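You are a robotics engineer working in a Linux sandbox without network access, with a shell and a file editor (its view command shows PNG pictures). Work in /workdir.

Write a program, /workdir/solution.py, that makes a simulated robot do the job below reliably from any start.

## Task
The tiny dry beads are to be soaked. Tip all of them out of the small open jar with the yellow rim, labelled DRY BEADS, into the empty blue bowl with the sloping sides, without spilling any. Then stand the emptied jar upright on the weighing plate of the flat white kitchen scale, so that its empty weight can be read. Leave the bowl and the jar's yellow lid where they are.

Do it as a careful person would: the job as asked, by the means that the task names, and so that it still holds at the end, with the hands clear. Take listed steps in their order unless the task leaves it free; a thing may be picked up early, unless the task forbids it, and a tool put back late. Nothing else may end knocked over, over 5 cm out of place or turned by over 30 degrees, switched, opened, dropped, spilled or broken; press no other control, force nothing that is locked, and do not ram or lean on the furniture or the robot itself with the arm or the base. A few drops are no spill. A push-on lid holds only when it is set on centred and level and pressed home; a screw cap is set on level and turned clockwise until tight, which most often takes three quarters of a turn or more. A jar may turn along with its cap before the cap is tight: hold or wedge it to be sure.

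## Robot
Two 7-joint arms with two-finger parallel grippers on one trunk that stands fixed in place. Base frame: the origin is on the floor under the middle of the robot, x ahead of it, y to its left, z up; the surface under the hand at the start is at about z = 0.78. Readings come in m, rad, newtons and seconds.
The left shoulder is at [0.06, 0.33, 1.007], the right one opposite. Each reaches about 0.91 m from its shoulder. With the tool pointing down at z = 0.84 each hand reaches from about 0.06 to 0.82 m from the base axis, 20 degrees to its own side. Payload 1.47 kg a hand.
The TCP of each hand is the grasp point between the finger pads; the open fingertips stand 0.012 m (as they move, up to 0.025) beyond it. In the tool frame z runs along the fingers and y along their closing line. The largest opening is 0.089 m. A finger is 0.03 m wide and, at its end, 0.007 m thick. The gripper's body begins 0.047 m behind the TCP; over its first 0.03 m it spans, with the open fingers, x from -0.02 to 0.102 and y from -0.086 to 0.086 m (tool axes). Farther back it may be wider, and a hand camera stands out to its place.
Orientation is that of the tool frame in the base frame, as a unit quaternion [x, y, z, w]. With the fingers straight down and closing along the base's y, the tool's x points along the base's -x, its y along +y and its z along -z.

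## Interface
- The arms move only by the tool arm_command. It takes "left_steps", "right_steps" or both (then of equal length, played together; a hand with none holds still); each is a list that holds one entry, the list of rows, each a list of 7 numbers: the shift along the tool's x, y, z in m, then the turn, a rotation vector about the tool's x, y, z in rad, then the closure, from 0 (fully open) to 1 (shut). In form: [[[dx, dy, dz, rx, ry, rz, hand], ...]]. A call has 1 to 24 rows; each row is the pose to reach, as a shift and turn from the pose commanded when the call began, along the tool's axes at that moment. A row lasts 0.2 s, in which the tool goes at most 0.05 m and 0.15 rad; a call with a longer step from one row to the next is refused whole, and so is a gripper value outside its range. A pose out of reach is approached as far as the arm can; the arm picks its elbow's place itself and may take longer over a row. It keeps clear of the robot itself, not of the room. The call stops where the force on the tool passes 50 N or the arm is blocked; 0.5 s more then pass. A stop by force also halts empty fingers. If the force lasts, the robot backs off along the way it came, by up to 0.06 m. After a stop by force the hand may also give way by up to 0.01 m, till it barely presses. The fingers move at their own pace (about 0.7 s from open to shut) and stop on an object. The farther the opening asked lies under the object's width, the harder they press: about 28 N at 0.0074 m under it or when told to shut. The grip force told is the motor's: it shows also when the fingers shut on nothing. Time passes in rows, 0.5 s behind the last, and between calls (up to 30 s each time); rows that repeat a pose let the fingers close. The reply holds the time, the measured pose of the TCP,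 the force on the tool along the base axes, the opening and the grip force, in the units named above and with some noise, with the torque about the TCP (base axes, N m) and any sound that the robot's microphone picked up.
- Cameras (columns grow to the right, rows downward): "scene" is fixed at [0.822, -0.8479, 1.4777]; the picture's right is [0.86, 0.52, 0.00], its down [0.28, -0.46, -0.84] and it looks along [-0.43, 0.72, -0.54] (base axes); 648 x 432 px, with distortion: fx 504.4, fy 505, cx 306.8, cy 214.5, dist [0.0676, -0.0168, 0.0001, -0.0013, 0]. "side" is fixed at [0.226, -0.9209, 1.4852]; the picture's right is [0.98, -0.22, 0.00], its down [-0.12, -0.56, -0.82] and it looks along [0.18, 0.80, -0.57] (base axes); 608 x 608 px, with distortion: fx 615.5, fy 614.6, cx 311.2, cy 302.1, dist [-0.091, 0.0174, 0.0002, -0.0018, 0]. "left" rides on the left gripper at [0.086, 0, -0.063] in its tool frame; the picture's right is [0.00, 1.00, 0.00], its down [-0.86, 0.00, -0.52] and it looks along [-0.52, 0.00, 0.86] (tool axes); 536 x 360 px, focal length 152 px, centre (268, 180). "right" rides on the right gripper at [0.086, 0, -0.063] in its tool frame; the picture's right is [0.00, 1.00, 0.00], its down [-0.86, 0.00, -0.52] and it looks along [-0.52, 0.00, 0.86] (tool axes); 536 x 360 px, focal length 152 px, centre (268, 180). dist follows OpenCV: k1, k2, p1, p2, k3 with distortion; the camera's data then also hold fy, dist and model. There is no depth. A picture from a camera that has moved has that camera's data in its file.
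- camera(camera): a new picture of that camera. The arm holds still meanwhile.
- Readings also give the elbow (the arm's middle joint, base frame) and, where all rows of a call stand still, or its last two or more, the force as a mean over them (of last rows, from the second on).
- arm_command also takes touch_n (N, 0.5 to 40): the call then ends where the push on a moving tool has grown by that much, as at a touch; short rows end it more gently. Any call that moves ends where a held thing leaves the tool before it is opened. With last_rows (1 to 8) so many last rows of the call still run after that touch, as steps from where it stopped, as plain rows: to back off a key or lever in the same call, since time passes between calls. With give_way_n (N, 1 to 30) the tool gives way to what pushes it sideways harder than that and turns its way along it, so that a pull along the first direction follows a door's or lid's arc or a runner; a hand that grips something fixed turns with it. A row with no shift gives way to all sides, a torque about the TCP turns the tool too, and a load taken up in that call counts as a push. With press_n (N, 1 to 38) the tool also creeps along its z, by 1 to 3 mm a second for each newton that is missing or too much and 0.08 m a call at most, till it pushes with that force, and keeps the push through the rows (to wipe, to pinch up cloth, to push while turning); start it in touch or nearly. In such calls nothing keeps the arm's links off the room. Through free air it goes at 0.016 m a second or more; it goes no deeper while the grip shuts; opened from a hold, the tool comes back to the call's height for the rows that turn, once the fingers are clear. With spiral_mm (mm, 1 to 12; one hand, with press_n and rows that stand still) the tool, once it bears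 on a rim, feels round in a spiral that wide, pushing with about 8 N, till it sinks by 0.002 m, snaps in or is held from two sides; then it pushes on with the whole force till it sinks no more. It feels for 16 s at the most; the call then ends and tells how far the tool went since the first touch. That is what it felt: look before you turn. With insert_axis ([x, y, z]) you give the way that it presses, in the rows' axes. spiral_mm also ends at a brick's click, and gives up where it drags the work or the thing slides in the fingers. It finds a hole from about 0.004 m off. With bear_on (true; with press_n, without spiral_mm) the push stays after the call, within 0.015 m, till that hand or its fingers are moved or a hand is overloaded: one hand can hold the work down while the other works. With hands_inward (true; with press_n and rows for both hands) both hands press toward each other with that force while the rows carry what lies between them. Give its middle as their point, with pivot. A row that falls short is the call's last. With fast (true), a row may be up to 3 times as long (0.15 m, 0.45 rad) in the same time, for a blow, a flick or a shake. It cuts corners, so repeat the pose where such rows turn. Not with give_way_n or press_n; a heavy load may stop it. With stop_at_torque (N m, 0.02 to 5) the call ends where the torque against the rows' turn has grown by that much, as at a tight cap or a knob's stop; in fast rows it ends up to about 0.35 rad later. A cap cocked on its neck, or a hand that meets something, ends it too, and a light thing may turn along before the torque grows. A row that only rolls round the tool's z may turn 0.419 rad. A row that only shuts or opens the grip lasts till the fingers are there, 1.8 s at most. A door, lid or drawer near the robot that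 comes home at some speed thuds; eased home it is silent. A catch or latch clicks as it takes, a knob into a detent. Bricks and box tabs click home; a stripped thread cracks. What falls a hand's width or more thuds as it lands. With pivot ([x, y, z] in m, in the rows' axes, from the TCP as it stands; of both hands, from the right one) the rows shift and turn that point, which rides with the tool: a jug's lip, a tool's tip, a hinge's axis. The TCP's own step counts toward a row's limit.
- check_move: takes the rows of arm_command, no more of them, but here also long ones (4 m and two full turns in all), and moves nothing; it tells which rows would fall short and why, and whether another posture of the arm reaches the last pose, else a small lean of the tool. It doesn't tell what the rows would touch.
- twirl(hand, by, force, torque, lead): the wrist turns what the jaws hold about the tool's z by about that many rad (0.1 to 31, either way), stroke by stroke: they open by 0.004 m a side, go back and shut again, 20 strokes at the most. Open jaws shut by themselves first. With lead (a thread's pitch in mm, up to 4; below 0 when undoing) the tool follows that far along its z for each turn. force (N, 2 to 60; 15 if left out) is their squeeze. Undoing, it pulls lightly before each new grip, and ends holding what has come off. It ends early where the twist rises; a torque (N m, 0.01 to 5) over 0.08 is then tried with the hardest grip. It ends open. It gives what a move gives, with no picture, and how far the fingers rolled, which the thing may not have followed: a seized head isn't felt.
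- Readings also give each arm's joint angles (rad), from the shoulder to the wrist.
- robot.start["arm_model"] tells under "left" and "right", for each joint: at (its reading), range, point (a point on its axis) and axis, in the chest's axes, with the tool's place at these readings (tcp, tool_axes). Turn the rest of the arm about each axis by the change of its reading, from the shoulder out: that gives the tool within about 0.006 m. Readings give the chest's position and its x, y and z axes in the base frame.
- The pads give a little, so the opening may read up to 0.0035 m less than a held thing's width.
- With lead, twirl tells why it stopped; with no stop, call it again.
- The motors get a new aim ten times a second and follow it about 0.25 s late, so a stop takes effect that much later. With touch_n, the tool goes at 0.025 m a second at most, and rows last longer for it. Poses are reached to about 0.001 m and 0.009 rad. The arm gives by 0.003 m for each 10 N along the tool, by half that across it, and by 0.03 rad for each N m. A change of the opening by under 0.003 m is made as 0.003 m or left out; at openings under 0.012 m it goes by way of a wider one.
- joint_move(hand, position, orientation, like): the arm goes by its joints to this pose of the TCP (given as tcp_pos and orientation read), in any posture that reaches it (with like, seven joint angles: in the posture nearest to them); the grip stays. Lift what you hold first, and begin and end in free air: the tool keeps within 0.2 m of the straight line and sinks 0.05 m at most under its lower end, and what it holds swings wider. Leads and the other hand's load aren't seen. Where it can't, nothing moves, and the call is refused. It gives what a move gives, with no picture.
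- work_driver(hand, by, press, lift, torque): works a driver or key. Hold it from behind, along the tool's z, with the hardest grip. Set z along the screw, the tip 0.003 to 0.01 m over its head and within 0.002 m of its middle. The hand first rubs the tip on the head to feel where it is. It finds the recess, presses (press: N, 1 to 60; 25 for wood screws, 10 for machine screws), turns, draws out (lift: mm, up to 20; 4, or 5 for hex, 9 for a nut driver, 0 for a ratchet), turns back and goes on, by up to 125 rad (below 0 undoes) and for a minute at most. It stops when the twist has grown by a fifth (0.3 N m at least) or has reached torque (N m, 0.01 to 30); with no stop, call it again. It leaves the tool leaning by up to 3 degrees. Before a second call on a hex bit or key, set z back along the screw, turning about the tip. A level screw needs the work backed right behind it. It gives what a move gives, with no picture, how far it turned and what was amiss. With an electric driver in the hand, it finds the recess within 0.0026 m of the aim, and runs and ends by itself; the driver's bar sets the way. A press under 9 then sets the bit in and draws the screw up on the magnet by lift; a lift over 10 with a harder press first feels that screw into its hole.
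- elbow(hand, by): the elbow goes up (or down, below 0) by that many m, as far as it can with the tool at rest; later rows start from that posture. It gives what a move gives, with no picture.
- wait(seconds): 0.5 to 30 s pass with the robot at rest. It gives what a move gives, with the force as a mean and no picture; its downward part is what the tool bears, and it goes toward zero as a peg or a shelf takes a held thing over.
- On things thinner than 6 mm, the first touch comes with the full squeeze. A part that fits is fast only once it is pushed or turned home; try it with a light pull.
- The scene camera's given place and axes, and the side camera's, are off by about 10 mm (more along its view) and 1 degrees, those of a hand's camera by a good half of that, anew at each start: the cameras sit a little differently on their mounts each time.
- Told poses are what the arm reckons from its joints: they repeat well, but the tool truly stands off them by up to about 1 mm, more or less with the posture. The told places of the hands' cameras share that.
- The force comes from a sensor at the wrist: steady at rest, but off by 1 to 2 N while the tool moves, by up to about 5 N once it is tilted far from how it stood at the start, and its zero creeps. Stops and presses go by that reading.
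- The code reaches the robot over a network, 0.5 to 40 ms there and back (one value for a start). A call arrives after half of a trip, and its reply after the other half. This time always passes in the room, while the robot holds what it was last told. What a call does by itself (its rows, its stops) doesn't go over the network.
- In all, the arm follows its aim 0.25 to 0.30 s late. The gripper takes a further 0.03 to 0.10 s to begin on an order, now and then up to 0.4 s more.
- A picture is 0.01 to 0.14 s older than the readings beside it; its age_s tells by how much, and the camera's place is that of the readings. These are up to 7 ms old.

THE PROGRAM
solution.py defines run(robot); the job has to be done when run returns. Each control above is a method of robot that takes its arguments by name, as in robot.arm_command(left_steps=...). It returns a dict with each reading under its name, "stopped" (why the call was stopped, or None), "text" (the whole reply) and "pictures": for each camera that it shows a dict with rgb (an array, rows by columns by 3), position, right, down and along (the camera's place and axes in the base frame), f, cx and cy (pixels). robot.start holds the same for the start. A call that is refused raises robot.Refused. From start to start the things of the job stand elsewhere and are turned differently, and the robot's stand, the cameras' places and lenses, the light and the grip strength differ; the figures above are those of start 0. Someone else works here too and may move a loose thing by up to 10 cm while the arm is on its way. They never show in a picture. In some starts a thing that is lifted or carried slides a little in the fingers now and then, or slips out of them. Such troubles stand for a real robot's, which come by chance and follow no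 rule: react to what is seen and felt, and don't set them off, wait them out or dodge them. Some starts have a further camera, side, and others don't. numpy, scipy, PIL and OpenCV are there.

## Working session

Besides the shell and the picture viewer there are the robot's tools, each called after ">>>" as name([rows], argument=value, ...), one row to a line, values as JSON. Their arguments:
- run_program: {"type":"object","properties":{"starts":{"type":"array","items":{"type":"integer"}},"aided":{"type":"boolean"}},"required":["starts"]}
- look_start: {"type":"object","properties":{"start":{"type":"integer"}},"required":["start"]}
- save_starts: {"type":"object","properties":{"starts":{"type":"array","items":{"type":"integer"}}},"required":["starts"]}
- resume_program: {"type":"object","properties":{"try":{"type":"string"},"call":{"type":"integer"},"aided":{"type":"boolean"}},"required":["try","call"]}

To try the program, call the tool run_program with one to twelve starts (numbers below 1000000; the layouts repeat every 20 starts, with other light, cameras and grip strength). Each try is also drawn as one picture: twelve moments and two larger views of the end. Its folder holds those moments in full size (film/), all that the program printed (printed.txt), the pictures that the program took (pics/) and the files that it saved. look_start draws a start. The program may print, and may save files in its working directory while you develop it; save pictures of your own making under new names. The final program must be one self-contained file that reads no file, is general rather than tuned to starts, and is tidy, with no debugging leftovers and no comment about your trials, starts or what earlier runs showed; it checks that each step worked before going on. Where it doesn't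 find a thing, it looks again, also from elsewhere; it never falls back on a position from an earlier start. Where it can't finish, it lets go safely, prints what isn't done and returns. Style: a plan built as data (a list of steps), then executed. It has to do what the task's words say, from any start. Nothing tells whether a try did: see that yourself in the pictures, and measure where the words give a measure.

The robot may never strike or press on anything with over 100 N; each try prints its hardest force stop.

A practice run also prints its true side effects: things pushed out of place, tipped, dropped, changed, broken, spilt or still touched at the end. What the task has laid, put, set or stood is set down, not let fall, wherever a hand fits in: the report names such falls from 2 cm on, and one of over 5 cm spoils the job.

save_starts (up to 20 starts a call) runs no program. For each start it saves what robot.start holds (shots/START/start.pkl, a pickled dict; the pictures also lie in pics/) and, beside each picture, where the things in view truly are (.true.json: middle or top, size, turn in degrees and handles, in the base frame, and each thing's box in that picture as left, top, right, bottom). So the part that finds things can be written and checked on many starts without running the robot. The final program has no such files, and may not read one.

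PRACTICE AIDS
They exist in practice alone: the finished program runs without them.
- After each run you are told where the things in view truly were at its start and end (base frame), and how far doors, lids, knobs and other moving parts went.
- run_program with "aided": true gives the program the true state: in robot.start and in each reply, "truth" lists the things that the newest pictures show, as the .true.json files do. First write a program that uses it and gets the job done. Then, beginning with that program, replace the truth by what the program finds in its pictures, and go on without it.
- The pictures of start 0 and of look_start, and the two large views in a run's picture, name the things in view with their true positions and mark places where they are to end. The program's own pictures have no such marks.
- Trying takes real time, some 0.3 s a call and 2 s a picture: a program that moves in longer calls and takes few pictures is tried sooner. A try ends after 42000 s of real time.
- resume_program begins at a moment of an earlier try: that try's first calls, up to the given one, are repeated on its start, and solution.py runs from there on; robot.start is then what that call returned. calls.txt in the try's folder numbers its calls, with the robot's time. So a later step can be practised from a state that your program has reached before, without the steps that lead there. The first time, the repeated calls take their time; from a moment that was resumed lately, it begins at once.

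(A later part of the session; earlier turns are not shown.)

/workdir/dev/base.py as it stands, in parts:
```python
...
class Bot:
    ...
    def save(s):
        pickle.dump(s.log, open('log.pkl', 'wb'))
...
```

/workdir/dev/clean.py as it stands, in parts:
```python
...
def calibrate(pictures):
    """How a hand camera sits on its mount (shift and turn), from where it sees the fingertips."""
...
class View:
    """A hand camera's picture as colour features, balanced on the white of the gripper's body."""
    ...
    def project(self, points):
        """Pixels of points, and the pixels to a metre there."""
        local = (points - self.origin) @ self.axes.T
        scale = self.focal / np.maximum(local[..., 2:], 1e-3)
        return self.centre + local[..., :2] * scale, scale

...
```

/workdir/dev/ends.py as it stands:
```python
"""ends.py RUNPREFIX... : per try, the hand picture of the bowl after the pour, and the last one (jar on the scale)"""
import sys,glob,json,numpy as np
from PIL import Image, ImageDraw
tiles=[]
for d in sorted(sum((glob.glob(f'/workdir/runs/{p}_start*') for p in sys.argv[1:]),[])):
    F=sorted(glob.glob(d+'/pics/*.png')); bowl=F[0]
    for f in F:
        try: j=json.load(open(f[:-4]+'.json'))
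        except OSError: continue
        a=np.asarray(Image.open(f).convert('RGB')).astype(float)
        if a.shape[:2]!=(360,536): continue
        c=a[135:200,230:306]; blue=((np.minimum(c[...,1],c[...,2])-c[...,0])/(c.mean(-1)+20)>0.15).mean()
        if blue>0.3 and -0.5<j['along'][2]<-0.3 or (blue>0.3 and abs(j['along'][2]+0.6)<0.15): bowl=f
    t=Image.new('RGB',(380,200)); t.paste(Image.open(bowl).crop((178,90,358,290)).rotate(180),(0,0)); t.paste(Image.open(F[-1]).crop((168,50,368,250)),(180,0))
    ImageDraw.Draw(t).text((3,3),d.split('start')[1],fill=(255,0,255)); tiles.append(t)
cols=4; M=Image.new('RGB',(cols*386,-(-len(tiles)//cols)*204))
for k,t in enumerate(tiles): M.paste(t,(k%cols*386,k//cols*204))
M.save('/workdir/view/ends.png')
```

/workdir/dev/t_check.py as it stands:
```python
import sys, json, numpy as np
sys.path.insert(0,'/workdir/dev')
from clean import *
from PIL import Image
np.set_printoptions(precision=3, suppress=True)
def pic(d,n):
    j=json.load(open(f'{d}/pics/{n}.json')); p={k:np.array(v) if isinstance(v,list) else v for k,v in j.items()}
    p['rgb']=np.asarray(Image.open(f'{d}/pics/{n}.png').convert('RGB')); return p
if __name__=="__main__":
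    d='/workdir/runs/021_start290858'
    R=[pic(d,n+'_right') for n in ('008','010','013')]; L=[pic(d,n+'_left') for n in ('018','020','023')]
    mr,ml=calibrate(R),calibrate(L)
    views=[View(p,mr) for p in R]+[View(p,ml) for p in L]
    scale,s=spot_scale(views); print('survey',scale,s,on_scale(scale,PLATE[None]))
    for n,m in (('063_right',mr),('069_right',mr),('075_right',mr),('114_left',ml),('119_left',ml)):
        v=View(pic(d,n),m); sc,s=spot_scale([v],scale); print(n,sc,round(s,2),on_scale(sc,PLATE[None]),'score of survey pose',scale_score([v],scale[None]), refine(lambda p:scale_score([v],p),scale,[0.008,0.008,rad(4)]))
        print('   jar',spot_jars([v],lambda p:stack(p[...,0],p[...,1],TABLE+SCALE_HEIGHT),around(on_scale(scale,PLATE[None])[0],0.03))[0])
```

>>> run_program(starts=[41020,58361,77482,12903,95644,30785,64926,83547,27168,50309])

```text
start 41020: the program ran to its end; ended at 116 s after 60 calls; force stops 0; side effects: none; picture: runs/024_start41020/film.png
truly, at the start (base frame, m): dry beads jar middle [0.401, -0.462, 0.806], turned 12.0 degrees; soaking bowl middle [0.315, 0.047, 0.81], turned 110.0 degrees; kitchen scale pan top [0.719, 0.09, 0.798], turned -90.0 degrees; kitchen scale tare button middle [0.615, 0.035, 0.799], slid to -0.0 (shut 0.0, open 0.002); dry beads jar lid middle [0.43, -0.35, 0.786], turned -90.0 degrees; kitchen scale middle [0.701, 0.09, 0.789], turned -90.0 degrees; spoon middle [0.506, -0.24, 0.789], turned -82.0 degrees
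truly, at the end (base frame, m): dry beads jar middle [0.724, 0.089, 0.824], turned 158.0 degrees; soaking bowl middle [0.315, 0.047, 0.81], turned 110.0 degrees; kitchen scale pan top [0.719, 0.09, 0.798], turned -90.0 degrees; dry beads jar lid middle [0.43, -0.35, 0.786], turned -90.0 degrees
truly, parts that move: kitchen scale tare button slides from 0 (shut) to 2 (open) mm: -0 at the start, -0 to -0 on the way, -0 at the end; dial turns from 0 (shut) to 355 (open) degrees: 0 at the start, 0 to 0 on the way, 0 at the end; top craft drawer unit drawer slides from 0 (shut) to 365 (open) mm: 0 at the start, 0 to 0 on the way, 0 at the end
Done: the beads are in the bowl, and the empty jar stands on the scale.

start 58361: the program ran to its end; ended at 147 s after 76 calls; force stops 0; side effects: none; picture: runs/024_start58361/film.png
truly, at the start (base frame, m): dry beads jar middle [0.299, -0.158, 0.806], turned 66.0 degrees; soaking bowl middle [0.519, 0.135, 0.81], turned -126.0 degrees; kitchen scale pan top [0.835, 0.09, 0.798], turned -90.0 degrees
truly, at the end (base frame, m): dry beads jar middle [0.837, 0.089, 0.824], turned 80.0 degrees; soaking bowl middle [0.519, 0.135, 0.81], turned -126.0 degrees; kitchen scale pan top [0.835, 0.09, 0.798], turned -90.0 degrees; dry beads jar lid middle [0.43, -0.35, 0.786], turned -90.0 degrees
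truly, parts that move: kitchen scale tare button slides from 0 (shut) to 2 (open) mm: -0 at the start, -0 to -0 on the way, -0 at the end; dial turns from 0 (shut) to 355 (open) degrees: 0 at the start, 0 to 0 on the way, 0 at the end; top craft drawer unit drawer slides from 0 (shut) to 365 (open) mm: 0 at the start, 0 to 0 on the way, 0 at the end
Done: the beads are in the bowl, and the empty jar stands on the scale.

start 77482: the program ran to its end; ended at 124 s after 64 calls; force stops 0; side effects: none; picture: runs/024_start77482/film.png
truly, at the start (base frame, m): dry beads jar middle [0.312, -0.269, 0.806], turned -118.0 degrees; soaking bowl middle [0.435, 0.008, 0.81], turned -152.0 degrees; kitchen scale pan top [0.768, 0.078, 0.798], turned -90.0 degrees; dry beads jar lid middle [0.43, -0.3, 0.786], turned -90.0 degrees
truly, at the end (base frame, m): dry beads jar middle [0.768, 0.079, 0.824], turned -72.0 degrees; soaking bowl middle [0.435, 0.008, 0.81], turned -152.0 degrees; kitchen scale pan top [0.768, 0.078, 0.798], turned -90.0 degrees; dry beads jar lid middle [0.43, -0.3, 0.786], turned -90.0 degrees
truly, parts that move: kitchen scale tare button slides from 0 (shut) to 2 (open) mm: -0 at the start, -0 to -0 on the way, -0 at the end; top craft drawer unit drawer slides from 0 (shut) to 365 (open) mm: 0 at the start, 0 to 0 on the way, 0 at the end
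Done: the beads are in the bowl, and the empty jar stands on the scale.

start 12903: the program ran to its end; ended at 118 s after 60 calls; force stops 0; side effects: none; picture: runs/024_start12903/film.png
truly, at the start (base frame, m): dry beads jar middle [0.237, -0.078, 0.806], turned -161.0 degrees; soaking bowl middle [0.361, 0.216, 0.81], turned 28.0 degrees; kitchen scale pan top [0.687, 0.19, 0.798], turned -90.0 degrees; spoon middle [0.474, -0.14, 0.789], turned -82.0 degrees; bead bowl middle [0.609, -0.14, 0.808], turned -90.0 degrees; kitchen scale tare button middle [0.583, 0.135, 0.799], slid to -0.0 (shut 0.0, open 0.002); dry beads jar lid middle [0.38, -0.25, 0.786], turned -90.0 degrees; kitchen scale middle [0.669, 0.19, 0.789], turned -90.0 degrees
truly, at the end (base frame, m): dry beads jar middle [0.689, 0.193, 0.824], turned 6.0 degrees; soaking bowl middle [0.361, 0.216, 0.81], turned 28.0 degrees; kitchen scale pan top [0.687, 0.19, 0.798], turned -90.0 degrees; orange tape liner middle [0.586, -0.501, 0.79], its own corners [[0.531, -0.479, 0.79], [0.535, -0.53, 0.79], [0.64, -0.522, 0.79], [0.636, -0.471, 0.79]], 100% lying open; clear phone case middle [0.599, -0.499, 0.785], turned -86.0 degrees; gift card middle [0.66, 0.53, 0.871], turned -86.0 degrees; phone middle [0.599, -0.499, 0.785], turned -86.0 degrees; dry beads jar lid middle [0.38, -0.25, 0.786], turned -90.0 degrees
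truly, parts that move: kitchen scale tare button slides from 0 (shut) to 2 (open) mm: -0 at the start, -0 to -0 on the way, -0 at the end; dial turns from 0 (shut) to 355 (open) degrees: 0 at the start, 0 to 0 on the way, 0 at the end; top craft drawer unit drawer slides from 0 (shut) to 365 (open) mm: 0 at the start, 0 to 0 on the way, 0 at the end
Done: the beads are in the bowl, and the empty jar stands on the scale.

start 95644: the program ran to its end; ended at 168 s after 89 calls; force stops 0; side effects: none; picture: runs/024_start95644/film.png
truly, at the start (base frame, m): dry beads jar middle [0.276, 0.007, 0.806], turned -21.0 degrees; soaking bowl middle [0.335, -0.15, 0.81], turned -90.0 degrees; kitchen scale pan top [0.738, 0.14, 0.798], turned -90.0 degrees; dry beads jar lid middle [0.43, -0.3, 0.786], turned -90.0 degrees; spoon middle [0.525, -0.19, 0.789], turned -82.0 degrees
truly, at the end (base frame, m): dry beads jar middle [0.739, 0.139, 0.824], turned 28.0 degrees; soaking bowl middle [0.335, -0.15, 0.81], turned -90.0 degrees; kitchen scale pan top [0.738, 0.14, 0.798], turned -90.0 degrees; dry beads jar lid middle [0.43, -0.3, 0.786], turned -90.0 degrees
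truly, parts that move: kitchen scale tare button slides from 0 (shut) to 2 (open) mm: -0 at the start, -0 to -0 on the way, -0 at the end; dial turns from 0 (shut) to 355 (open) degrees: 0 at the start, 0 to 0 on the way, 0 at the end; top craft drawer unit drawer slides from 0 (shut) to 365 (open) mm: 0 at the start, 0 to 0 on the way, 0 at the end
Could not tip the beads into the bowl: the jar left the fingers.
Done: the beads are in the bowl, and the empty jar stands on the scale.

start 30785: the program ran to its end; ended at 121 s after 61 calls; force stops 0; side effects: none; picture: runs/024_start30785/film.png
truly, at the start (base frame, m): dry beads jar middle [0.483, -0.326, 0.806], turned 141.0 degrees; soaking bowl middle [0.404, 0.097, 0.81], turned -146.0 degrees; kitchen scale pan top [0.801, 0.19, 0.798], turned -90.0 degrees; dry beads jar lid middle [0.43, -0.25, 0.786], turned -90.0 degrees
truly, at the end (base frame, m): dry beads jar middle [0.804, 0.19, 0.824], turned -169.0 degrees; soaking bowl middle [0.404, 0.097, 0.81], turned -146.0 degrees; kitchen scale pan top [0.801, 0.19, 0.798], turned -90.0 degrees; dry beads jar lid middle [0.43, -0.25, 0.786], turned -90.0 degrees
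truly, parts that move: kitchen scale tare button slides from 0 (shut) to 2 (open) mm: -0 at the start, -0 to -0 on the way, -0 at the end; dial turns from 0 (shut) to 355 (open) degrees: 0 at the start, 0 to 0 on the way, 0 at the end; phone power key slides from 0 (shut) to 0 (open) mm: -0 at the start, -0 to -0 on the way, -0 at the end; top craft drawer unit drawer slides from 0 (shut) to 365 (open) mm: 0 at the start, 0 to 0 on the way, 0 at the end
Done: the beads are in the bowl, and the empty jar stands on the scale.

start 64926: the program ran to its end; ended at 680 s after 360 calls; force stops 0; side effects: dry bead jar tipped; dry bead jar was dropped, not set down; picture: runs/024_start64926/film.png
truly, at the start (base frame, m): dry beads jar middle [0.475, -0.232, 0.806], turned -116.0 degrees; soaking bowl middle [0.412, 0.098, 0.81], turned -32.0 degrees; kitchen scale pan top [0.834, 0.09, 0.798], turned -90.0 degrees; dry beads jar lid middle [0.43, -0.35, 0.786], turned -90.0 degrees
truly, at the end (base frame, m): dry beads jar middle [0.415, 0.087, 0.815], turned 154.0 degrees; soaking bowl middle [0.412, 0.098, 0.81], turned -32.0 degrees; kitchen scale pan top [0.834, 0.09, 0.798], turned -90.0 degrees; dry beads jar lid middle [0.43, -0.35, 0.786], turned -90.0 degrees
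truly, parts that move: kitchen scale tare button slides from 0 (shut) to 2 (open) mm: -0 at the start, -0 to -0 on the way, -0 at the end; dial turns from 0 (shut) to 355 (open) degrees: 0 at the start, 0 to 0 on the way, 0 at the end; phone power key slides from 0 (shut) to 0 (open) mm: -0 at the start, -0 to -0 on the way, -0 at the end; rubber roll turns from 0 (shut) to 360 (open) degrees: 0 at the start, 0 to 0 on the way, 0 at the end; top craft drawer unit drawer slides from 0 (shut) to 365 (open) mm: 0 at the start, 0 to 0 on the way, 0 at the end
Could not tip the beads into the bowl: the jar left the fingers.
Could not find the jar, the bowl and the scale: the jar could not be made out.
Could not find the jar, the bowl and the scale: the jar could not be made out.
Could not find the jar, the bowl and the scale: the jar could not be made out.
Could not find the jar, the bowl and the scale: the jar could not be made out.
Could not find the jar, the bowl and the scale: the jar could not be made out.
Could not find the jar, the bowl and the scale: the jar could not be made out.
Could not find the jar, the bowl and the scale: the jar could not be made out.
Not done: standing the jar on the scale.

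start 83547: the program ran to its end; ended at 126 s after 65 calls; force stops 0; side effects: none; picture: runs/024_start83547/film.png
truly, at the start (base frame, m): dry beads jar middle [0.386, -0.226, 0.806], turned 42.0 degrees; soaking bowl middle [0.545, 0.113, 0.81], turned -131.0 degrees; kitchen scale pan top [0.818, 0.041, 0.798], turned -90.0 degrees; dry beads jar lid middle [0.48, -0.35, 0.786], turned -90.0 degrees; spoon middle [0.605, -0.289, 0.789], turned -82.0 degrees
truly, at the end (base frame, m): dry beads jar middle [0.817, 0.042, 0.824], turned 142.0 degrees; soaking bowl middle [0.545, 0.113, 0.81], turned -131.0 degrees; kitchen scale pan top [0.818, 0.041, 0.798], turned -90.0 degrees; dry beads jar lid middle [0.48, -0.35, 0.786], turned -90.0 degrees
truly, parts that move: kitchen scale tare button slides from 0 (shut) to 2 (open) mm: -0 at the start, -0 to -0 on the way, -0 at the end; dial turns from 0 (shut) to 355 (open) degrees: 0 at the start, 0 to 0 on the way, 0 at the end; top craft drawer unit drawer slides from 0 (shut) to 365 (open) mm: 0 at the start, 0 to 0 on the way, 0 at the end
Done: the beads are in the bowl, and the empty jar stands on the scale.

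start 27168: the program ran to its end; ended at 107 s after 57 calls; force stops 0; side effects: none; picture: runs/024_start27168/film.png
truly, at the start (base frame, m): dry beads jar middle [0.32, 0.004, 0.806], turned 46.0 degrees; soaking bowl middle [0.422, 0.192, 0.81], turned 135.0 degrees; kitchen scale pan top [0.821, 0.19, 0.798], turned -90.0 degrees; dry beads jar lid middle [0.43, -0.25, 0.786], turned -90.0 degrees; spoon middle [0.608, -0.14, 0.789], turned -82.0 degrees
truly, at the end (base frame, m): dry beads jar middle [0.819, 0.189, 0.824], turned 150.0 degrees; soaking bowl middle [0.422, 0.192, 0.81], turned 135.0 degrees; kitchen scale pan top [0.821, 0.19, 0.798], turned -90.0 degrees; dry beads jar lid middle [0.43, -0.25, 0.786], turned -90.0 degrees
truly, parts that move: kitchen scale tare button slides from 0 (shut) to 2 (open) mm: -0 at the start, -0 to -0 on the way, -0 at the end; dial turns from 0 (shut) to 355 (open) degrees: 0 at the start, 0 to 0 on the way, 0 at the end; top craft drawer unit drawer slides from 0 (shut) to 365 (open) mm: 0 at the start, 0 to 0 on the way, 0 at the end
Done: the beads are in the bowl, and the empty jar stands on the scale.

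start 50309: the program ran to its end; ended at 118 s after 61 calls; force stops 0; side effects: none; picture: runs/024_start50309/film.png
truly, at the start (base frame, m): dry beads jar middle [0.336, -0.244, 0.806], turned -134.0 degrees; soaking bowl middle [0.427, 0.035, 0.81], turned -95.0 degrees; kitchen scale pan top [0.768, 0.184, 0.798], turned -90.0 degrees; dry beads jar lid middle [0.43, -0.3, 0.786], turned -90.0 degrees
truly, at the end (base frame, m): dry beads jar middle [0.771, 0.183, 0.824], turned -52.0 degrees; soaking bowl middle [0.427, 0.035, 0.81], turned -95.0 degrees; kitchen scale pan top [0.768, 0.184, 0.798], turned -90.0 degrees; dry beads jar lid middle [0.43, -0.3, 0.786], turned -90.0 degrees; orange tape liner middle [0.635, -0.551, 0.79], its own corners [[0.581, -0.529, 0.79], [0.585, -0.58, 0.79], [0.69, -0.572, 0.79], [0.686, -0.521, 0.79]], 100% lying open
truly, parts that move: kitchen scale tare button slides from 0 (shut) to 2 (open) mm: -0 at the start, -0 to -0 on the way, -0 at the end; dial turns from 0 (shut) to 355 (open) degrees: 0 at the start, 0 to 0 on the way, 0 at the end; top craft drawer unit drawer slides from 0 (shut) to 365 (open) mm: 0 at the start, 0 to 0 on the way, 0 at the end
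Done: the beads are in the bowl, and the empty jar stands on the scale.
```

```bash
cd /workdir && sed -n 20,62p runs/024_start64926/calls.txt | tr '\n' ';'; echo; ls runs/024_start64926/pics | grep png | head -32 | tr '\n' ' '; python3 dev/ends.py 024
```

```text
20 39.5 s elbow;21 44.0 s arm_command;22 44.0 s camera;23 48.0 s arm_command;24 48.0 s camera;25 50.1 s arm_command;26 50.2 s camera;27 52.0 s arm_command;28 52.0 s camera;29 54.5 s arm_command;30 55.7 s arm_command;31 56.7 s arm_command;32 59.6 s arm_command;33 62.6 s arm_command;34 62.6 s check_move;35 65.0 s arm_command;36 65.0 s camera;37 66.6 s arm_command;38 66.6 s camera;39 70.0 s arm_command;40 74.1 s arm_command;41 78.1 s arm_command;42 80.1 s wait;43 83.0 s arm_command;44 85.5 s arm_command;45 85.5 s camera;46 87.0 s arm_command;47 88.2 s arm_command;48 89.1 s arm_command;49 92.1 s arm_command;50 92.1 s camera;51 95.5 s arm_command;52 95.5 s camera;53 98.7 s arm_command;54 98.7 s camera;55 102.6 s arm_command;56 105.0 s arm_command;57 105.0 s camera;58 109.0 s arm_command;59 109.0 s camera;60 112.9 s arm_command;61 113.0 s camera;62 118.1 s arm_command;
000_left.png 000_right.png 000_scene.png 000_side.png 008_right.png 010_right.png 013_right.png 018_left.png 021_left.png 023_left.png 029_right.png 031_right.png 034_right.png 036_right.png 046_right.png 048_right.png 058_right.png 064_right.png 066_right.png 069_right.png 073_left.png 075_left.png 078_left.png 080_left.png 084_right.png 086_right.png 089_right.png 091_right.png 095_right.png 098_right.png 102_left.png 104_left.png 
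```

View /workdir/view/ends.png

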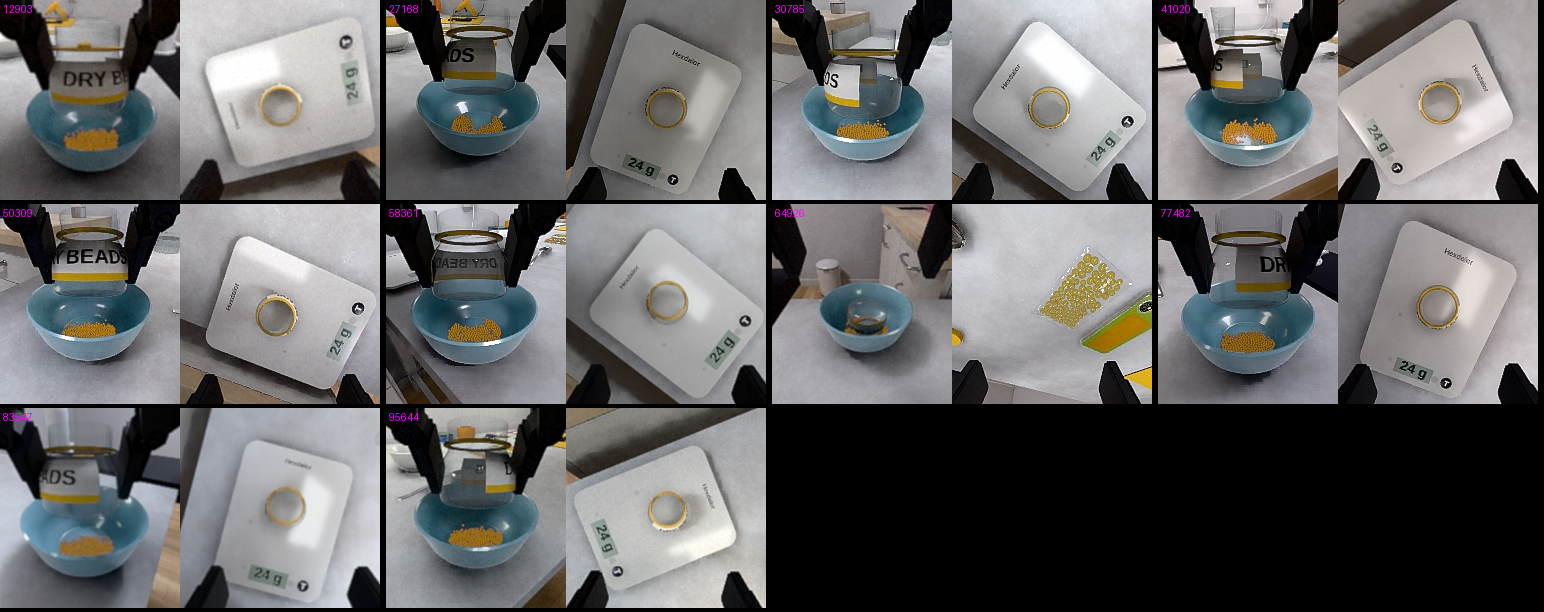

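```bash
cd /workdir && python3 - <<'EOF'
import sys; sys.path.insert(0,'/workdir/dev')
from t_check import *
d='/workdir/runs/024_start64926'
R=[pic(d,n+'_right') for n in ('008','010','013')]; L=[pic(d,n+'_left') for n in ('018','021','023')]
m={'right':calibrate(R),'left':calibrate(L)}
names=['046_right','048_right','058_right','066_right','069_right','073_left','075_left','078_left','080_left','089_right','091_right','104_left']
M=Image.new('RGB',(1600,1200))
for k,n in enumerate(names):
    p=pic(d,n); v=View(p,m[n[4:]]); c,s=v.project(np.array([0.412,0.098,0.825])); h=min(130,float(s[0])*0.095)
    M.paste(Image.fromarray(p['rgb']).transform((400,400),Image.EXTENT,(c[0]-h,c[1]-h,c[0]+h,c[1]+h),Image.BICUBIC),(k%4*400,k//4*400))
M.save('/workdir/view/s.png')
EOF
```

```text
(no output)
```

View /workdir/view/s.png

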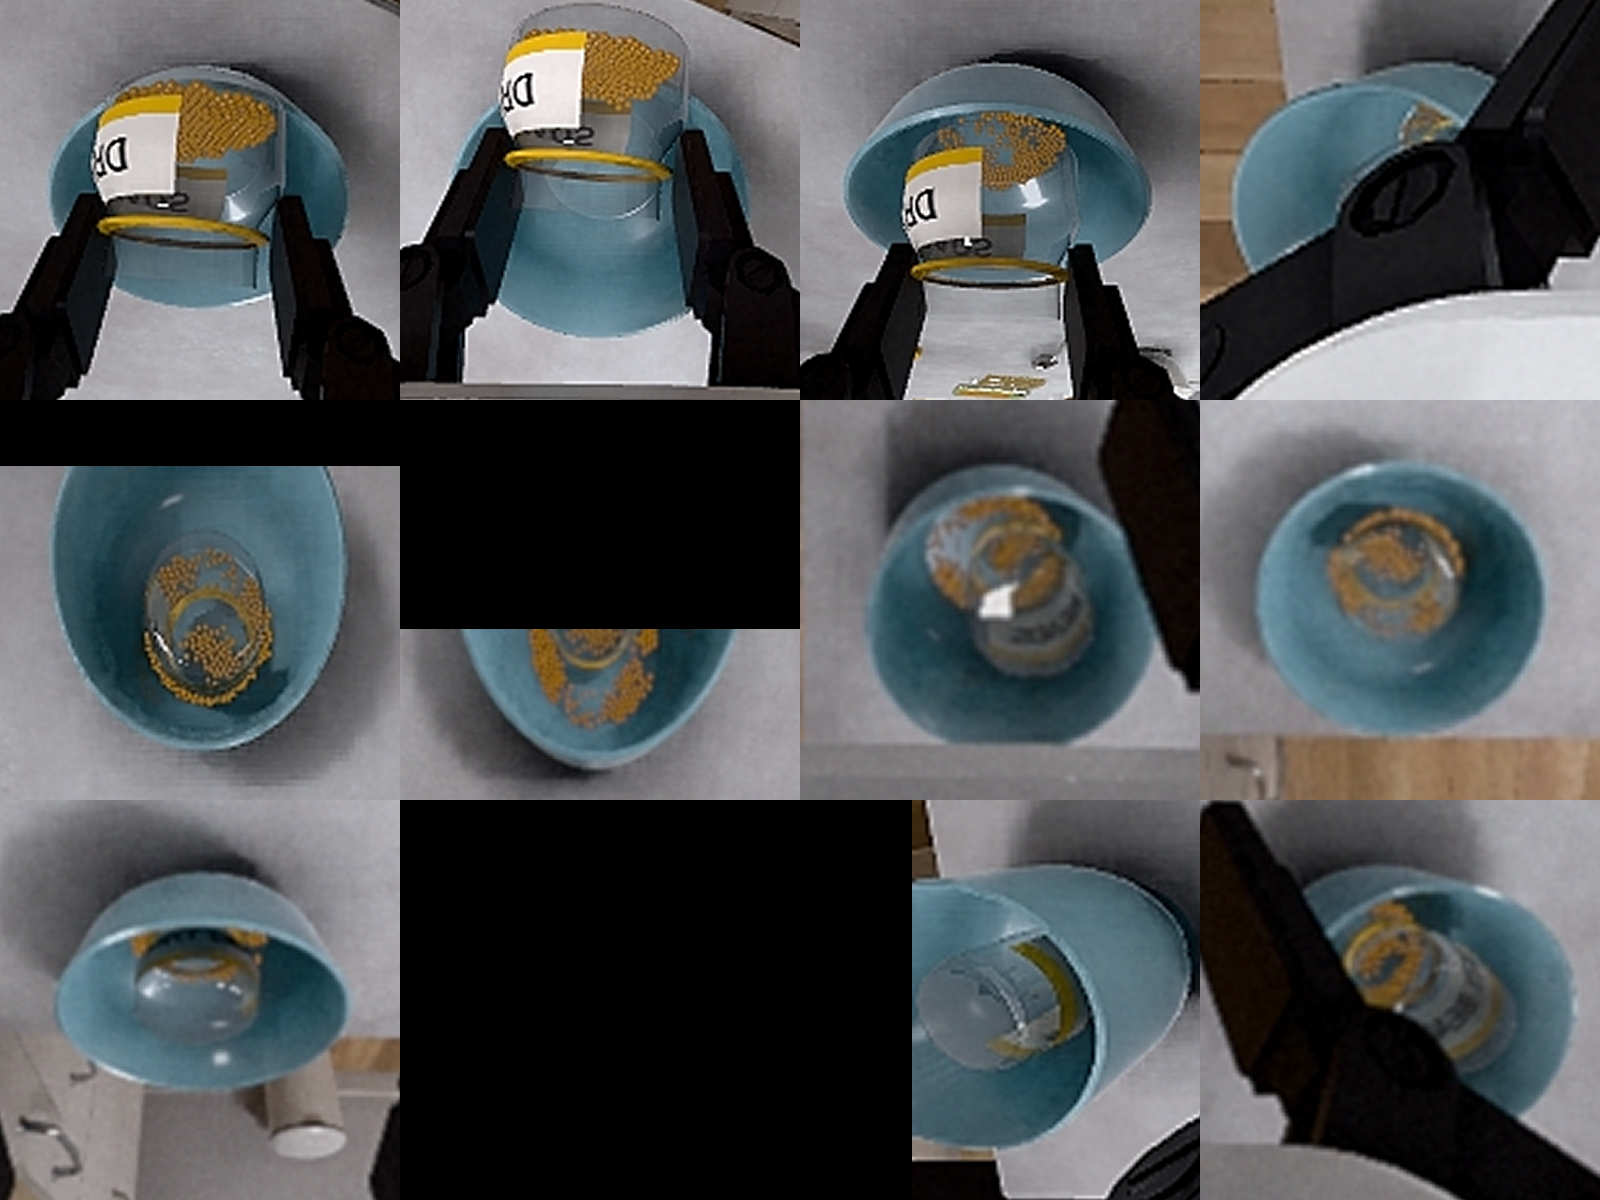

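>>> run_program(starts=[14730,86151,39872,62493,71014,25635,98256,43877,57498,19119,60340,33561])

```text
start 14730: the program ran to its end; ended at 113 s after 60 calls; force stops 0; side effects: none; picture: runs/025_start14730/film.png
truly, at the start (base frame, m): dry beads jar middle [0.321, -0.169, 0.806], turned 0.0 degrees; soaking bowl middle [0.498, 0.116, 0.81], turned -139.0 degrees; kitchen scale pan top [0.733, 0.09, 0.798], turned -90.0 degrees; spoon middle [0.52, -0.24, 0.789], turned -82.0 degrees; dry beads jar lid middle [0.43, -0.35, 0.786], turned -90.0 degrees
truly, at the end (base frame, m): dry beads jar middle [0.734, 0.093, 0.824], turned -68.0 degrees; soaking bowl middle [0.498, 0.116, 0.81], turned -139.0 degrees; kitchen scale pan top [0.733, 0.09, 0.798], turned -90.0 degrees; dry beads jar lid middle [0.43, -0.35, 0.786], turned -90.0 degrees
truly, parts that move: kitchen scale tare button slides from 0 (shut) to 2 (open) mm: -0 at the start, -0 to -0 on the way, -0 at the end; dial turns from 0 (shut) to 355 (open) degrees: 0 at the start, 0 to 0 on the way, 0 at the end; top craft drawer unit drawer slides from 0 (shut) to 365 (open) mm: 0 at the start, 0 to 0 on the way, 0 at the end
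Done: the beads are in the bowl, and the empty jar stands on the scale.

start 86151: the program ran to its end; ended at 178 s after 94 calls; force stops 0; side effects: none; picture: runs/025_start86151/film.png
truly, at the start (base frame, m): dry beads jar middle [0.633, 0.015, 0.806], turned -160.0 degrees; soaking bowl middle [0.453, 0.004, 0.81], turned -81.0 degrees; kitchen scale pan top [0.806, 0.19, 0.798], turned -90.0 degrees; kitchen scale tare button middle [0.702, 0.135, 0.799], slid to -0.0 (shut 0.0, open 0.002); gift card middle [0.71, 0.53, 0.871], turned -86.0 degrees; dry beads jar lid middle [0.43, -0.25, 0.786], turned -90.0 degrees
truly, at the end (base frame, m): dry beads jar middle [0.805, 0.19, 0.824], turned -69.0 degrees; soaking bowl middle [0.453, 0.004, 0.81], turned -81.0 degrees; kitchen scale pan top [0.806, 0.19, 0.798], turned -90.0 degrees; dry beads jar lid middle [0.43, -0.25, 0.786], turned -90.0 degrees
truly, parts that move: kitchen scale tare button slides from 0 (shut) to 2 (open) mm: -0 at the start, -0 to -0 on the way, -0 at the end; dial turns from 0 (shut) to 355 (open) degrees: 0 at the start, 0 to 0 on the way, 0 at the end; top craft drawer unit drawer slides from 0 (shut) to 365 (open) mm: 0 at the start, 0 to 0 on the way, 0 at the end
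Could not tip the beads into the bowl: the jar left the fingers.
Done: the beads are in the bowl, and the empty jar stands on the scale.

start 39872: the program ran to its end; ended at 125 s after 62 calls; force stops 0; side effects: none; picture: runs/025_start39872/film.png
truly, at the start (base frame, m): dry beads jar middle [0.33, -0.351, 0.806], turned 143.0 degrees; soaking bowl middle [0.588, 0.024, 0.81], turned -6.0 degrees; kitchen scale pan top [0.818, 0.075, 0.798], turned -90.0 degrees; dry beads jar lid middle [0.48, -0.3, 0.786], turned -90.0 degrees
truly, at the end (base frame, m): dry beads jar middle [0.821, 0.072, 0.824], turned -142.0 degrees; soaking bowl middle [0.588, 0.024, 0.81], turned -6.0 degrees; kitchen scale pan top [0.818, 0.075, 0.798], turned -90.0 degrees; dry beads jar lid middle [0.48, -0.3, 0.786], turned -90.0 degrees
truly, parts that move: kitchen scale tare button slides from 0 (shut) to 2 (open) mm: -0 at the start, -0 to -0 on the way, -0 at the end; dial turns from 0 (shut) to 355 (open) degrees: 0 at the start, 0 to 0 on the way, 0 at the end; top craft drawer unit drawer slides from 0 (shut) to 365 (open) mm: 0 at the start, 0 to 0 on the way, 0 at the end
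Done: the beads are in the bowl, and the empty jar stands on the scale.

start 62493: the program ran to its end; ended at 122 s after 60 calls; force stops 0; side effects: none; picture: runs/025_start62493/film.png
truly, at the start (base frame, m): dry beads jar middle [0.392, -0.175, 0.806], turned -97.0 degrees; soaking bowl middle [0.334, 0.132, 0.81], turned 126.0 degrees; kitchen scale pan top [0.715, 0.09, 0.798], turned -90.0 degrees; spoon middle [0.502, -0.24, 0.789], turned -82.0 degrees
truly, at the end (base frame, m): dry beads jar middle [0.715, 0.095, 0.824], turned -90.0 degrees; soaking bowl middle [0.334, 0.132, 0.81], turned 125.0 degrees; kitchen scale pan top [0.715, 0.09, 0.798], turned -90.0 degrees; dry beads jar lid middle [0.43, -0.35, 0.786], turned -90.0 degrees
truly, parts that move: kitchen scale tare button slides from 0 (shut) to 2 (open) mm: -0 at the start, -0 to -0 on the way, -0 at the end; dial turns from 0 (shut) to 355 (open) degrees: 0 at the start, 0 to 0 on the way, 0 at the end; top craft drawer unit drawer slides from 0 (shut) to 365 (open) mm: 0 at the start, 0 to 0 on the way, 0 at the end
Done: the beads are in the bowl, and the empty jar stands on the scale.

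start 71014: the program ran to its end; ended at 112 s after 59 calls; force stops 0; side effects: none; picture: runs/025_start71014/film.png
truly, at the start (base frame, m): dry beads jar middle [0.312, -0.155, 0.806], turned 156.0 degrees; soaking bowl middle [0.31, 0.164, 0.81], turned -98.0 degrees; kitchen scale pan top [0.719, 0.14, 0.798], turned -90.0 degrees; spoon middle [0.506, -0.19, 0.789], turned -82.0 degrees; dry beads jar lid middle [0.43, -0.3, 0.786], turned -90.0 degrees; bead bowl middle [0.641, -0.19, 0.808], turned -90.0 degrees; kitchen scale tare button middle [0.615, 0.085, 0.799], slid to -0.0 (shut 0.0, open 0.002)
truly, at the end (base frame, m): dry beads jar middle [0.721, 0.141, 0.824], turned 36.0 degrees; soaking bowl middle [0.31, 0.164, 0.81], turned -98.0 degrees; kitchen scale pan top [0.719, 0.14, 0.798], turned -90.0 degrees
truly, parts that move: kitchen scale tare button slides from 0 (shut) to 2 (open) mm: -0 at the start, -0 to -0 on the way, -0 at the end; dial turns from 0 (shut) to 355 (open) degrees: 0 at the start, 0 to 0 on the way, 0 at the end; top craft drawer unit drawer slides from 0 (shut) to 365 (open) mm: 0 at the start, 0 to 0 on the way, 0 at the end
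Done: the beads are in the bowl, and the empty jar stands on the scale.

start 25635: the program ran to its end; ended at 143 s after 78 calls; force stops 0; side effects: none; picture: runs/025_start25635/film.png
truly, at the start (base frame, m): dry beads jar middle [0.229, -0.275, 0.806], turned 8.0 degrees; soaking bowl middle [0.423, -0.002, 0.81], turned -49.0 degrees; kitchen scale pan top [0.783, 0.14, 0.798], turned -90.0 degrees; dry beads jar lid middle [0.38, -0.3, 0.786], turned -90.0 degrees
truly, at the end (base frame, m): dry beads jar middle [0.782, 0.141, 0.824], turned -53.0 degrees; soaking bowl middle [0.423, -0.002, 0.81], turned -49.0 degrees; kitchen scale pan top [0.783, 0.14, 0.798], turned -90.0 degrees; dry beads jar lid middle [0.38, -0.3, 0.786], turned -90.0 degrees; orange tape liner middle [0.586, -0.551, 0.79], its own corners [[0.531, -0.529, 0.79], [0.535, -0.58, 0.79], [0.64, -0.572, 0.79], [0.636, -0.521, 0.79]], 100% lying open; clear phone case middle [0.599, -0.549, 0.785], turned -86.0 degrees; phone middle [0.599, -0.549, 0.785], turned -86.0 degrees; gift card middle [0.66, 0.48, 0.871], turned -86.0 degrees
truly, parts that move: kitchen scale tare button slides from 0 (shut) to 2 (open) mm: -0 at the start, -0 to -0 on the way, -0 at the end; top craft drawer unit drawer slides from 0 (shut) to 365 (open) mm: 0 at the start, 0 to 0 on the way, 0 at the end; dial turns from 0 (shut) to 355 (open) degrees: 0 at the start, 0 to 0 on the way, 0 at the end; ink pad lid turns from 0 (shut) to 176 (open) degrees: 176 at the start, 176 to 176 on the way, 176 at the end
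Done: the beads are in the bowl, and the empty jar stands on the scale.

start 98256: the program ran to its end; ended at 116 s after 58 calls; force stops 0; side effects: none; picture: runs/025_start98256/film.png
truly, at the start (base frame, m): dry beads jar middle [0.582, -0.391, 0.806], turned 147.0 degrees; soaking bowl middle [0.479, 0.122, 0.81], turned -62.0 degrees; kitchen scale pan top [0.767, 0.09, 0.798], turned -90.0 degrees; dry beads jar lid middle [0.48, -0.35, 0.786], turned -90.0 degrees; spoon middle [0.554, -0.24, 0.789], turned -82.0 degrees
truly, at the end (base frame, m): dry beads jar middle [0.77, 0.088, 0.824], turned -108.0 degrees; soaking bowl middle [0.479, 0.122, 0.81], turned -62.0 degrees; kitchen scale pan top [0.767, 0.09, 0.798], turned -90.0 degrees; dry beads jar lid middle [0.48, -0.35, 0.786], turned -90.0 degrees
truly, parts that move: kitchen scale tare button slides from 0 (shut) to 2 (open) mm: -0 at the start, -0 to -0 on the way, -0 at the end; dial turns from 0 (shut) to 355 (open) degrees: 0 at the start, 0 to 0 on the way, 0 at the end; rubber roll turns from 0 (shut) to 360 (open) degrees: 0 at the start, 0 to 0 on the way, 0 at the end; top craft drawer unit drawer slides from 0 (shut) to 365 (open) mm: 0 at the start, 0 to 0 on the way, 0 at the end
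Done: the beads are in the bowl, and the empty jar stands on the scale.

start 43877: the program ran to its end; ended at 153 s after 79 calls; force stops 0; side effects: none; picture: runs/025_start43877/film.png
truly, at the start (base frame, m): dry beads jar middle [0.666, -0.396, 0.806], turned -38.0 degrees; soaking bowl middle [0.466, -0.103, 0.81], turned -98.0 degrees; kitchen scale pan top [0.846, 0.09, 0.798], turned -90.0 degrees
truly, at the end (base frame, m): dry beads jar middle [0.845, 0.09, 0.824], turned -9.0 degrees; soaking bowl middle [0.466, -0.103, 0.81], turned -98.0 degrees; kitchen scale pan top [0.846, 0.09, 0.798], turned -90.0 degrees; dry beads jar lid middle [0.43, -0.35, 0.786], turned -90.0 degrees
truly, parts that move: kitchen scale tare button slides from 0 (shut) to 2 (open) mm: -0 at the start, -0 to -0 on the way, -0 at the end; dial turns from 0 (shut) to 355 (open) degrees: 0 at the start, 0 to 0 on the way, 0 at the end; rubber roll turns from 0 (shut) to 360 (open) degrees: 0 at the start, 0 to 0 on the way, 0 at the end; top craft drawer unit drawer slides from 0 (shut) to 365 (open) mm: 0 at the start, 0 to 0 on the way, 0 at the end; ink pad lid turns from 0 (shut) to 176 (open) degrees: 176 at the start, 176 to 176 on the way, 176 at the end
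Done: the beads are in the bowl, and the empty jar stands on the scale.

start 57498: the program ran to its end; ended at 117 s after 60 calls; force stops 0; side effects: none; picture: runs/025_start57498/film.png
truly, at the start (base frame, m): dry beads jar middle [0.385, -0.415, 0.806], turned 117.0 degrees; soaking bowl middle [0.508, 0.132, 0.81], turned 127.0 degrees; kitchen scale pan top [0.768, 0.076, 0.798], turned -90.0 degrees; dry beads jar lid middle [0.43, -0.3, 0.786], turned -90.0 degrees
truly, at the end (base frame, m): dry beads jar middle [0.756, 0.074, 0.824], turned -162.0 degrees; soaking bowl middle [0.508, 0.132, 0.81], turned 127.0 degrees; kitchen scale pan top [0.768, 0.076, 0.798], turned -90.0 degrees; dry beads jar lid middle [0.43, -0.3, 0.786], turned -90.0 degrees
truly, parts that move: kitchen scale tare button slides from 0 (shut) to 2 (open) mm: -0 at the start, -0 to -0 on the way, -0 at the end; dial turns from 0 (shut) to 355 (open) degrees: 0 at the start, 0 to 0 on the way, 0 at the end
Done: the beads are in the bowl, and the empty jar stands on the scale.

start 19119: the program ran to its end; ended at 125 s after 61 calls; force stops 0; side effects: none; picture: runs/025_start19119/film.png
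truly, at the start (base frame, m): dry beads jar middle [0.402, -0.43, 0.806], turned -142.0 degrees; soaking bowl middle [0.551, 0.177, 0.81], turned 51.0 degrees; kitchen scale pan top [0.818, 0.08, 0.798], turned -90.0 degrees; dry beads jar lid middle [0.48, -0.3, 0.786], turned -90.0 degrees
truly, at the end (base frame, m): dry beads jar middle [0.818, 0.079, 0.824], turned -104.0 degrees; soaking bowl middle [0.551, 0.177, 0.81], turned 51.0 degrees; kitchen scale pan top [0.818, 0.08, 0.798], turned -90.0 degrees; dry beads jar lid middle [0.48, -0.3, 0.786], turned -90.0 degrees
truly, parts that move: kitchen scale tare button slides from 0 (shut) to 2 (open) mm: -0 at the start, -0 to -0 on the way, -0 at the end; top craft drawer unit drawer slides from 0 (shut) to 365 (open) mm: 0 at the start, 0 to 0 on the way, 0 at the end; dial turns from 0 (shut) to 355 (open) degrees: 0 at the start, 0 to 0 on the way, 0 at the end
Done: the beads are in the bowl, and the empty jar stands on the scale.

start 60340: the program ran to its end; ended at 208 s after 115 calls; force stops 0; side effects: none; picture: runs/025_start60340/film.png
truly, at the start (base frame, m): dry beads jar middle [0.401, -0.462, 0.806], turned 12.0 degrees; soaking bowl middle [0.315, 0.047, 0.81], turned 110.0 degrees; kitchen scale pan top [0.719, 0.09, 0.798], turned -90.0 degrees; dry beads jar lid middle [0.43, -0.35, 0.786], turned -90.0 degrees; spoon middle [0.506, -0.24, 0.789], turned -82.0 degrees; bead bowl middle [0.641, -0.24, 0.808], turned -90.0 degrees; kitchen scale tare button middle [0.615, 0.035, 0.799], slid to -0.0 (shut 0.0, open 0.002)
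truly, at the end (base frame, m): dry beads jar middle [0.728, 0.092, 0.824], turned 164.0 degrees; soaking bowl middle [0.315, 0.047, 0.81], turned 110.0 degrees; kitchen scale pan top [0.719, 0.09, 0.798], turned -90.0 degrees; dry beads jar lid middle [0.43, -0.35, 0.786], turned -90.0 degrees
truly, parts that move: kitchen scale tare button slides from 0 (shut) to 2 (open) mm: -0 at the start, -0 to -0 on the way, -0 at the end; dial turns from 0 (shut) to 355 (open) degrees: 0 at the start, 0 to 0 on the way, 0 at the end; top craft drawer unit drawer slides from 0 (shut) to 365 (open) mm: 0 at the start, 0 to 0 on the way, 0 at the end
Could not tip the beads into the bowl: the jar left the fingers.
Could not tip the beads into the bowl: the jar left the fingers.
Done: the beads are in the bowl, and the empty jar stands on the scale.

start 33561: the program ran to its end; ended at 146 s after 78 calls; force stops 0; side effects: none; picture: runs/025_start33561/film.png
truly, at the start (base frame, m): dry beads jar middle [0.299, -0.158, 0.806], turned 66.0 degrees; soaking bowl middle [0.519, 0.135, 0.81], turned -126.0 degrees; kitchen scale pan top [0.835, 0.09, 0.798], turned -90.0 degrees
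truly, at the end (base frame, m): dry beads jar middle [0.833, 0.091, 0.824], turned 61.0 degrees; soaking bowl middle [0.519, 0.135, 0.81], turned -126.0 degrees; kitchen scale pan top [0.835, 0.09, 0.798], turned -90.0 degrees; dry beads jar lid middle [0.43, -0.35, 0.786], turned -90.0 degrees
truly, parts that move: kitchen scale tare button slides from 0 (shut) to 2 (open) mm: -0 at the start, -0 to -0 on the way, -0 at the end; dial turns from 0 (shut) to 355 (open) degrees: 0 at the start, 0 to 0 on the way, 0 at the end; top craft drawer unit drawer slides from 0 (shut) to 365 (open) mm: 0 at the start, 0 to 0 on the way, 0 at the end
Done: the beads are in the bowl, and the empty jar stands on the scale.
```

```bash
cd /workdir && python3 dev/ends.py 025; for s in 86151 60340; do echo $s; sed -n 24,48p runs/025_start$s/calls.txt | awk '{printf "%s:%s %s; ",$1,$2,$4}'; echo; done
```

```text
86151
24:52.1 elbow; 25:52.1 camera; 26:55.1 arm_command; 27:55.1 camera; 28:56.9 arm_command; 29:56.9 camera; 30:59.4 arm_command; 31:60.6 arm_command; 32:61.6 arm_command; 33:63.0 arm_command; 34:64.3 arm_command; 35:65.7 arm_command; 36:69.6 arm_command; 37:72.7 arm_command; 38:73.8 elbow; 39:76.9 arm_command; 40:76.9 camera; 41:80.1 arm_command; 42:80.1 camera; 43:84.1 arm_command; 44:84.1 camera; 45:87.2 arm_command; 46:89.6 arm_command; 47:89.6 camera; 48:93.0 arm_command; 
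60340
24:45.4 arm_command; 25:45.4 camera; 26:47.2 arm_command; 27:47.2 camera; 28:49.8 arm_command; 29:50.9 arm_command; 30:52.2 arm_command; 31:53.4 arm_command; 32:54.7 arm_command; 33:57.3 arm_command; 34:57.3 camera; 35:60.5 arm_command; 36:60.5 camera; 37:63.7 arm_command; 38:63.7 camera; 39:67.7 arm_command; 40:70.8 arm_command; 41:70.8 camera; 42:74.1 arm_command; 43:74.1 camera; 44:77.3 arm_command; 45:77.3 camera; 46:83.8 arm_command; 47:86.3 arm_command; 48:86.4 camera; 
```

View /workdir/view/ends.png

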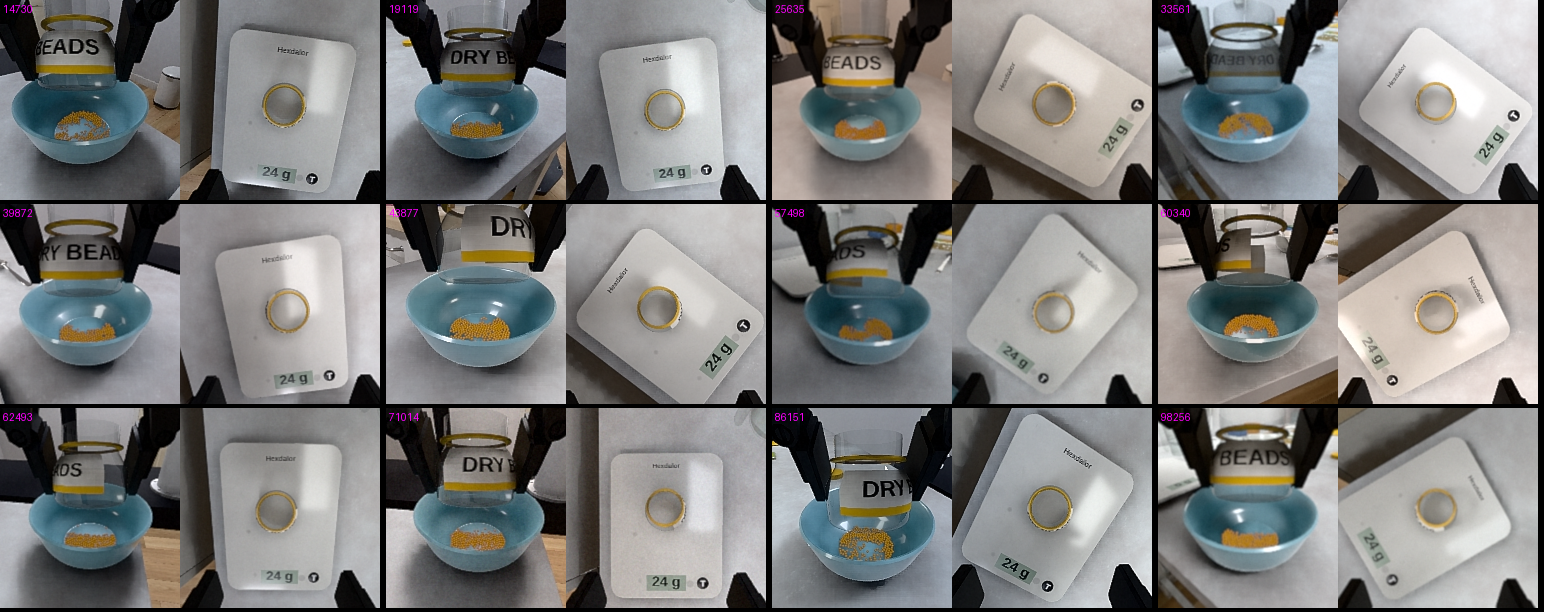

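```bash
cd /workdir && cmp solution.py runs/025_start33561/solution.py && cmp solution.py runs/024_start41020/solution.py && echo identical; grep -nE '^(import|from) |print\(' solution.py; grep -l "left the fingers" runs/02[45]_start*/printed.txt | xargs grep -c "left the fingers"
```

```text
identical
11:from collections import namedtuple
13:import cv2
14:import numpy as np
15:from scipy import ndimage
16:from scipy.optimize import least_squares
17:from scipy.spatial.transform import Rotation
938:            print(f"Could not {step.what}: {trouble}.")
953:        print(f"Not done: {', '.join(undone)}.")
955:        print("Done: the beads are in the bowl, and the empty jar stands on the scale.")
runs/024_start64926/printed.txt:1
runs/024_start95644/printed.txt:1
runs/025_start60340/printed.txt:2
runs/025_start86151/printed.txt:1
```

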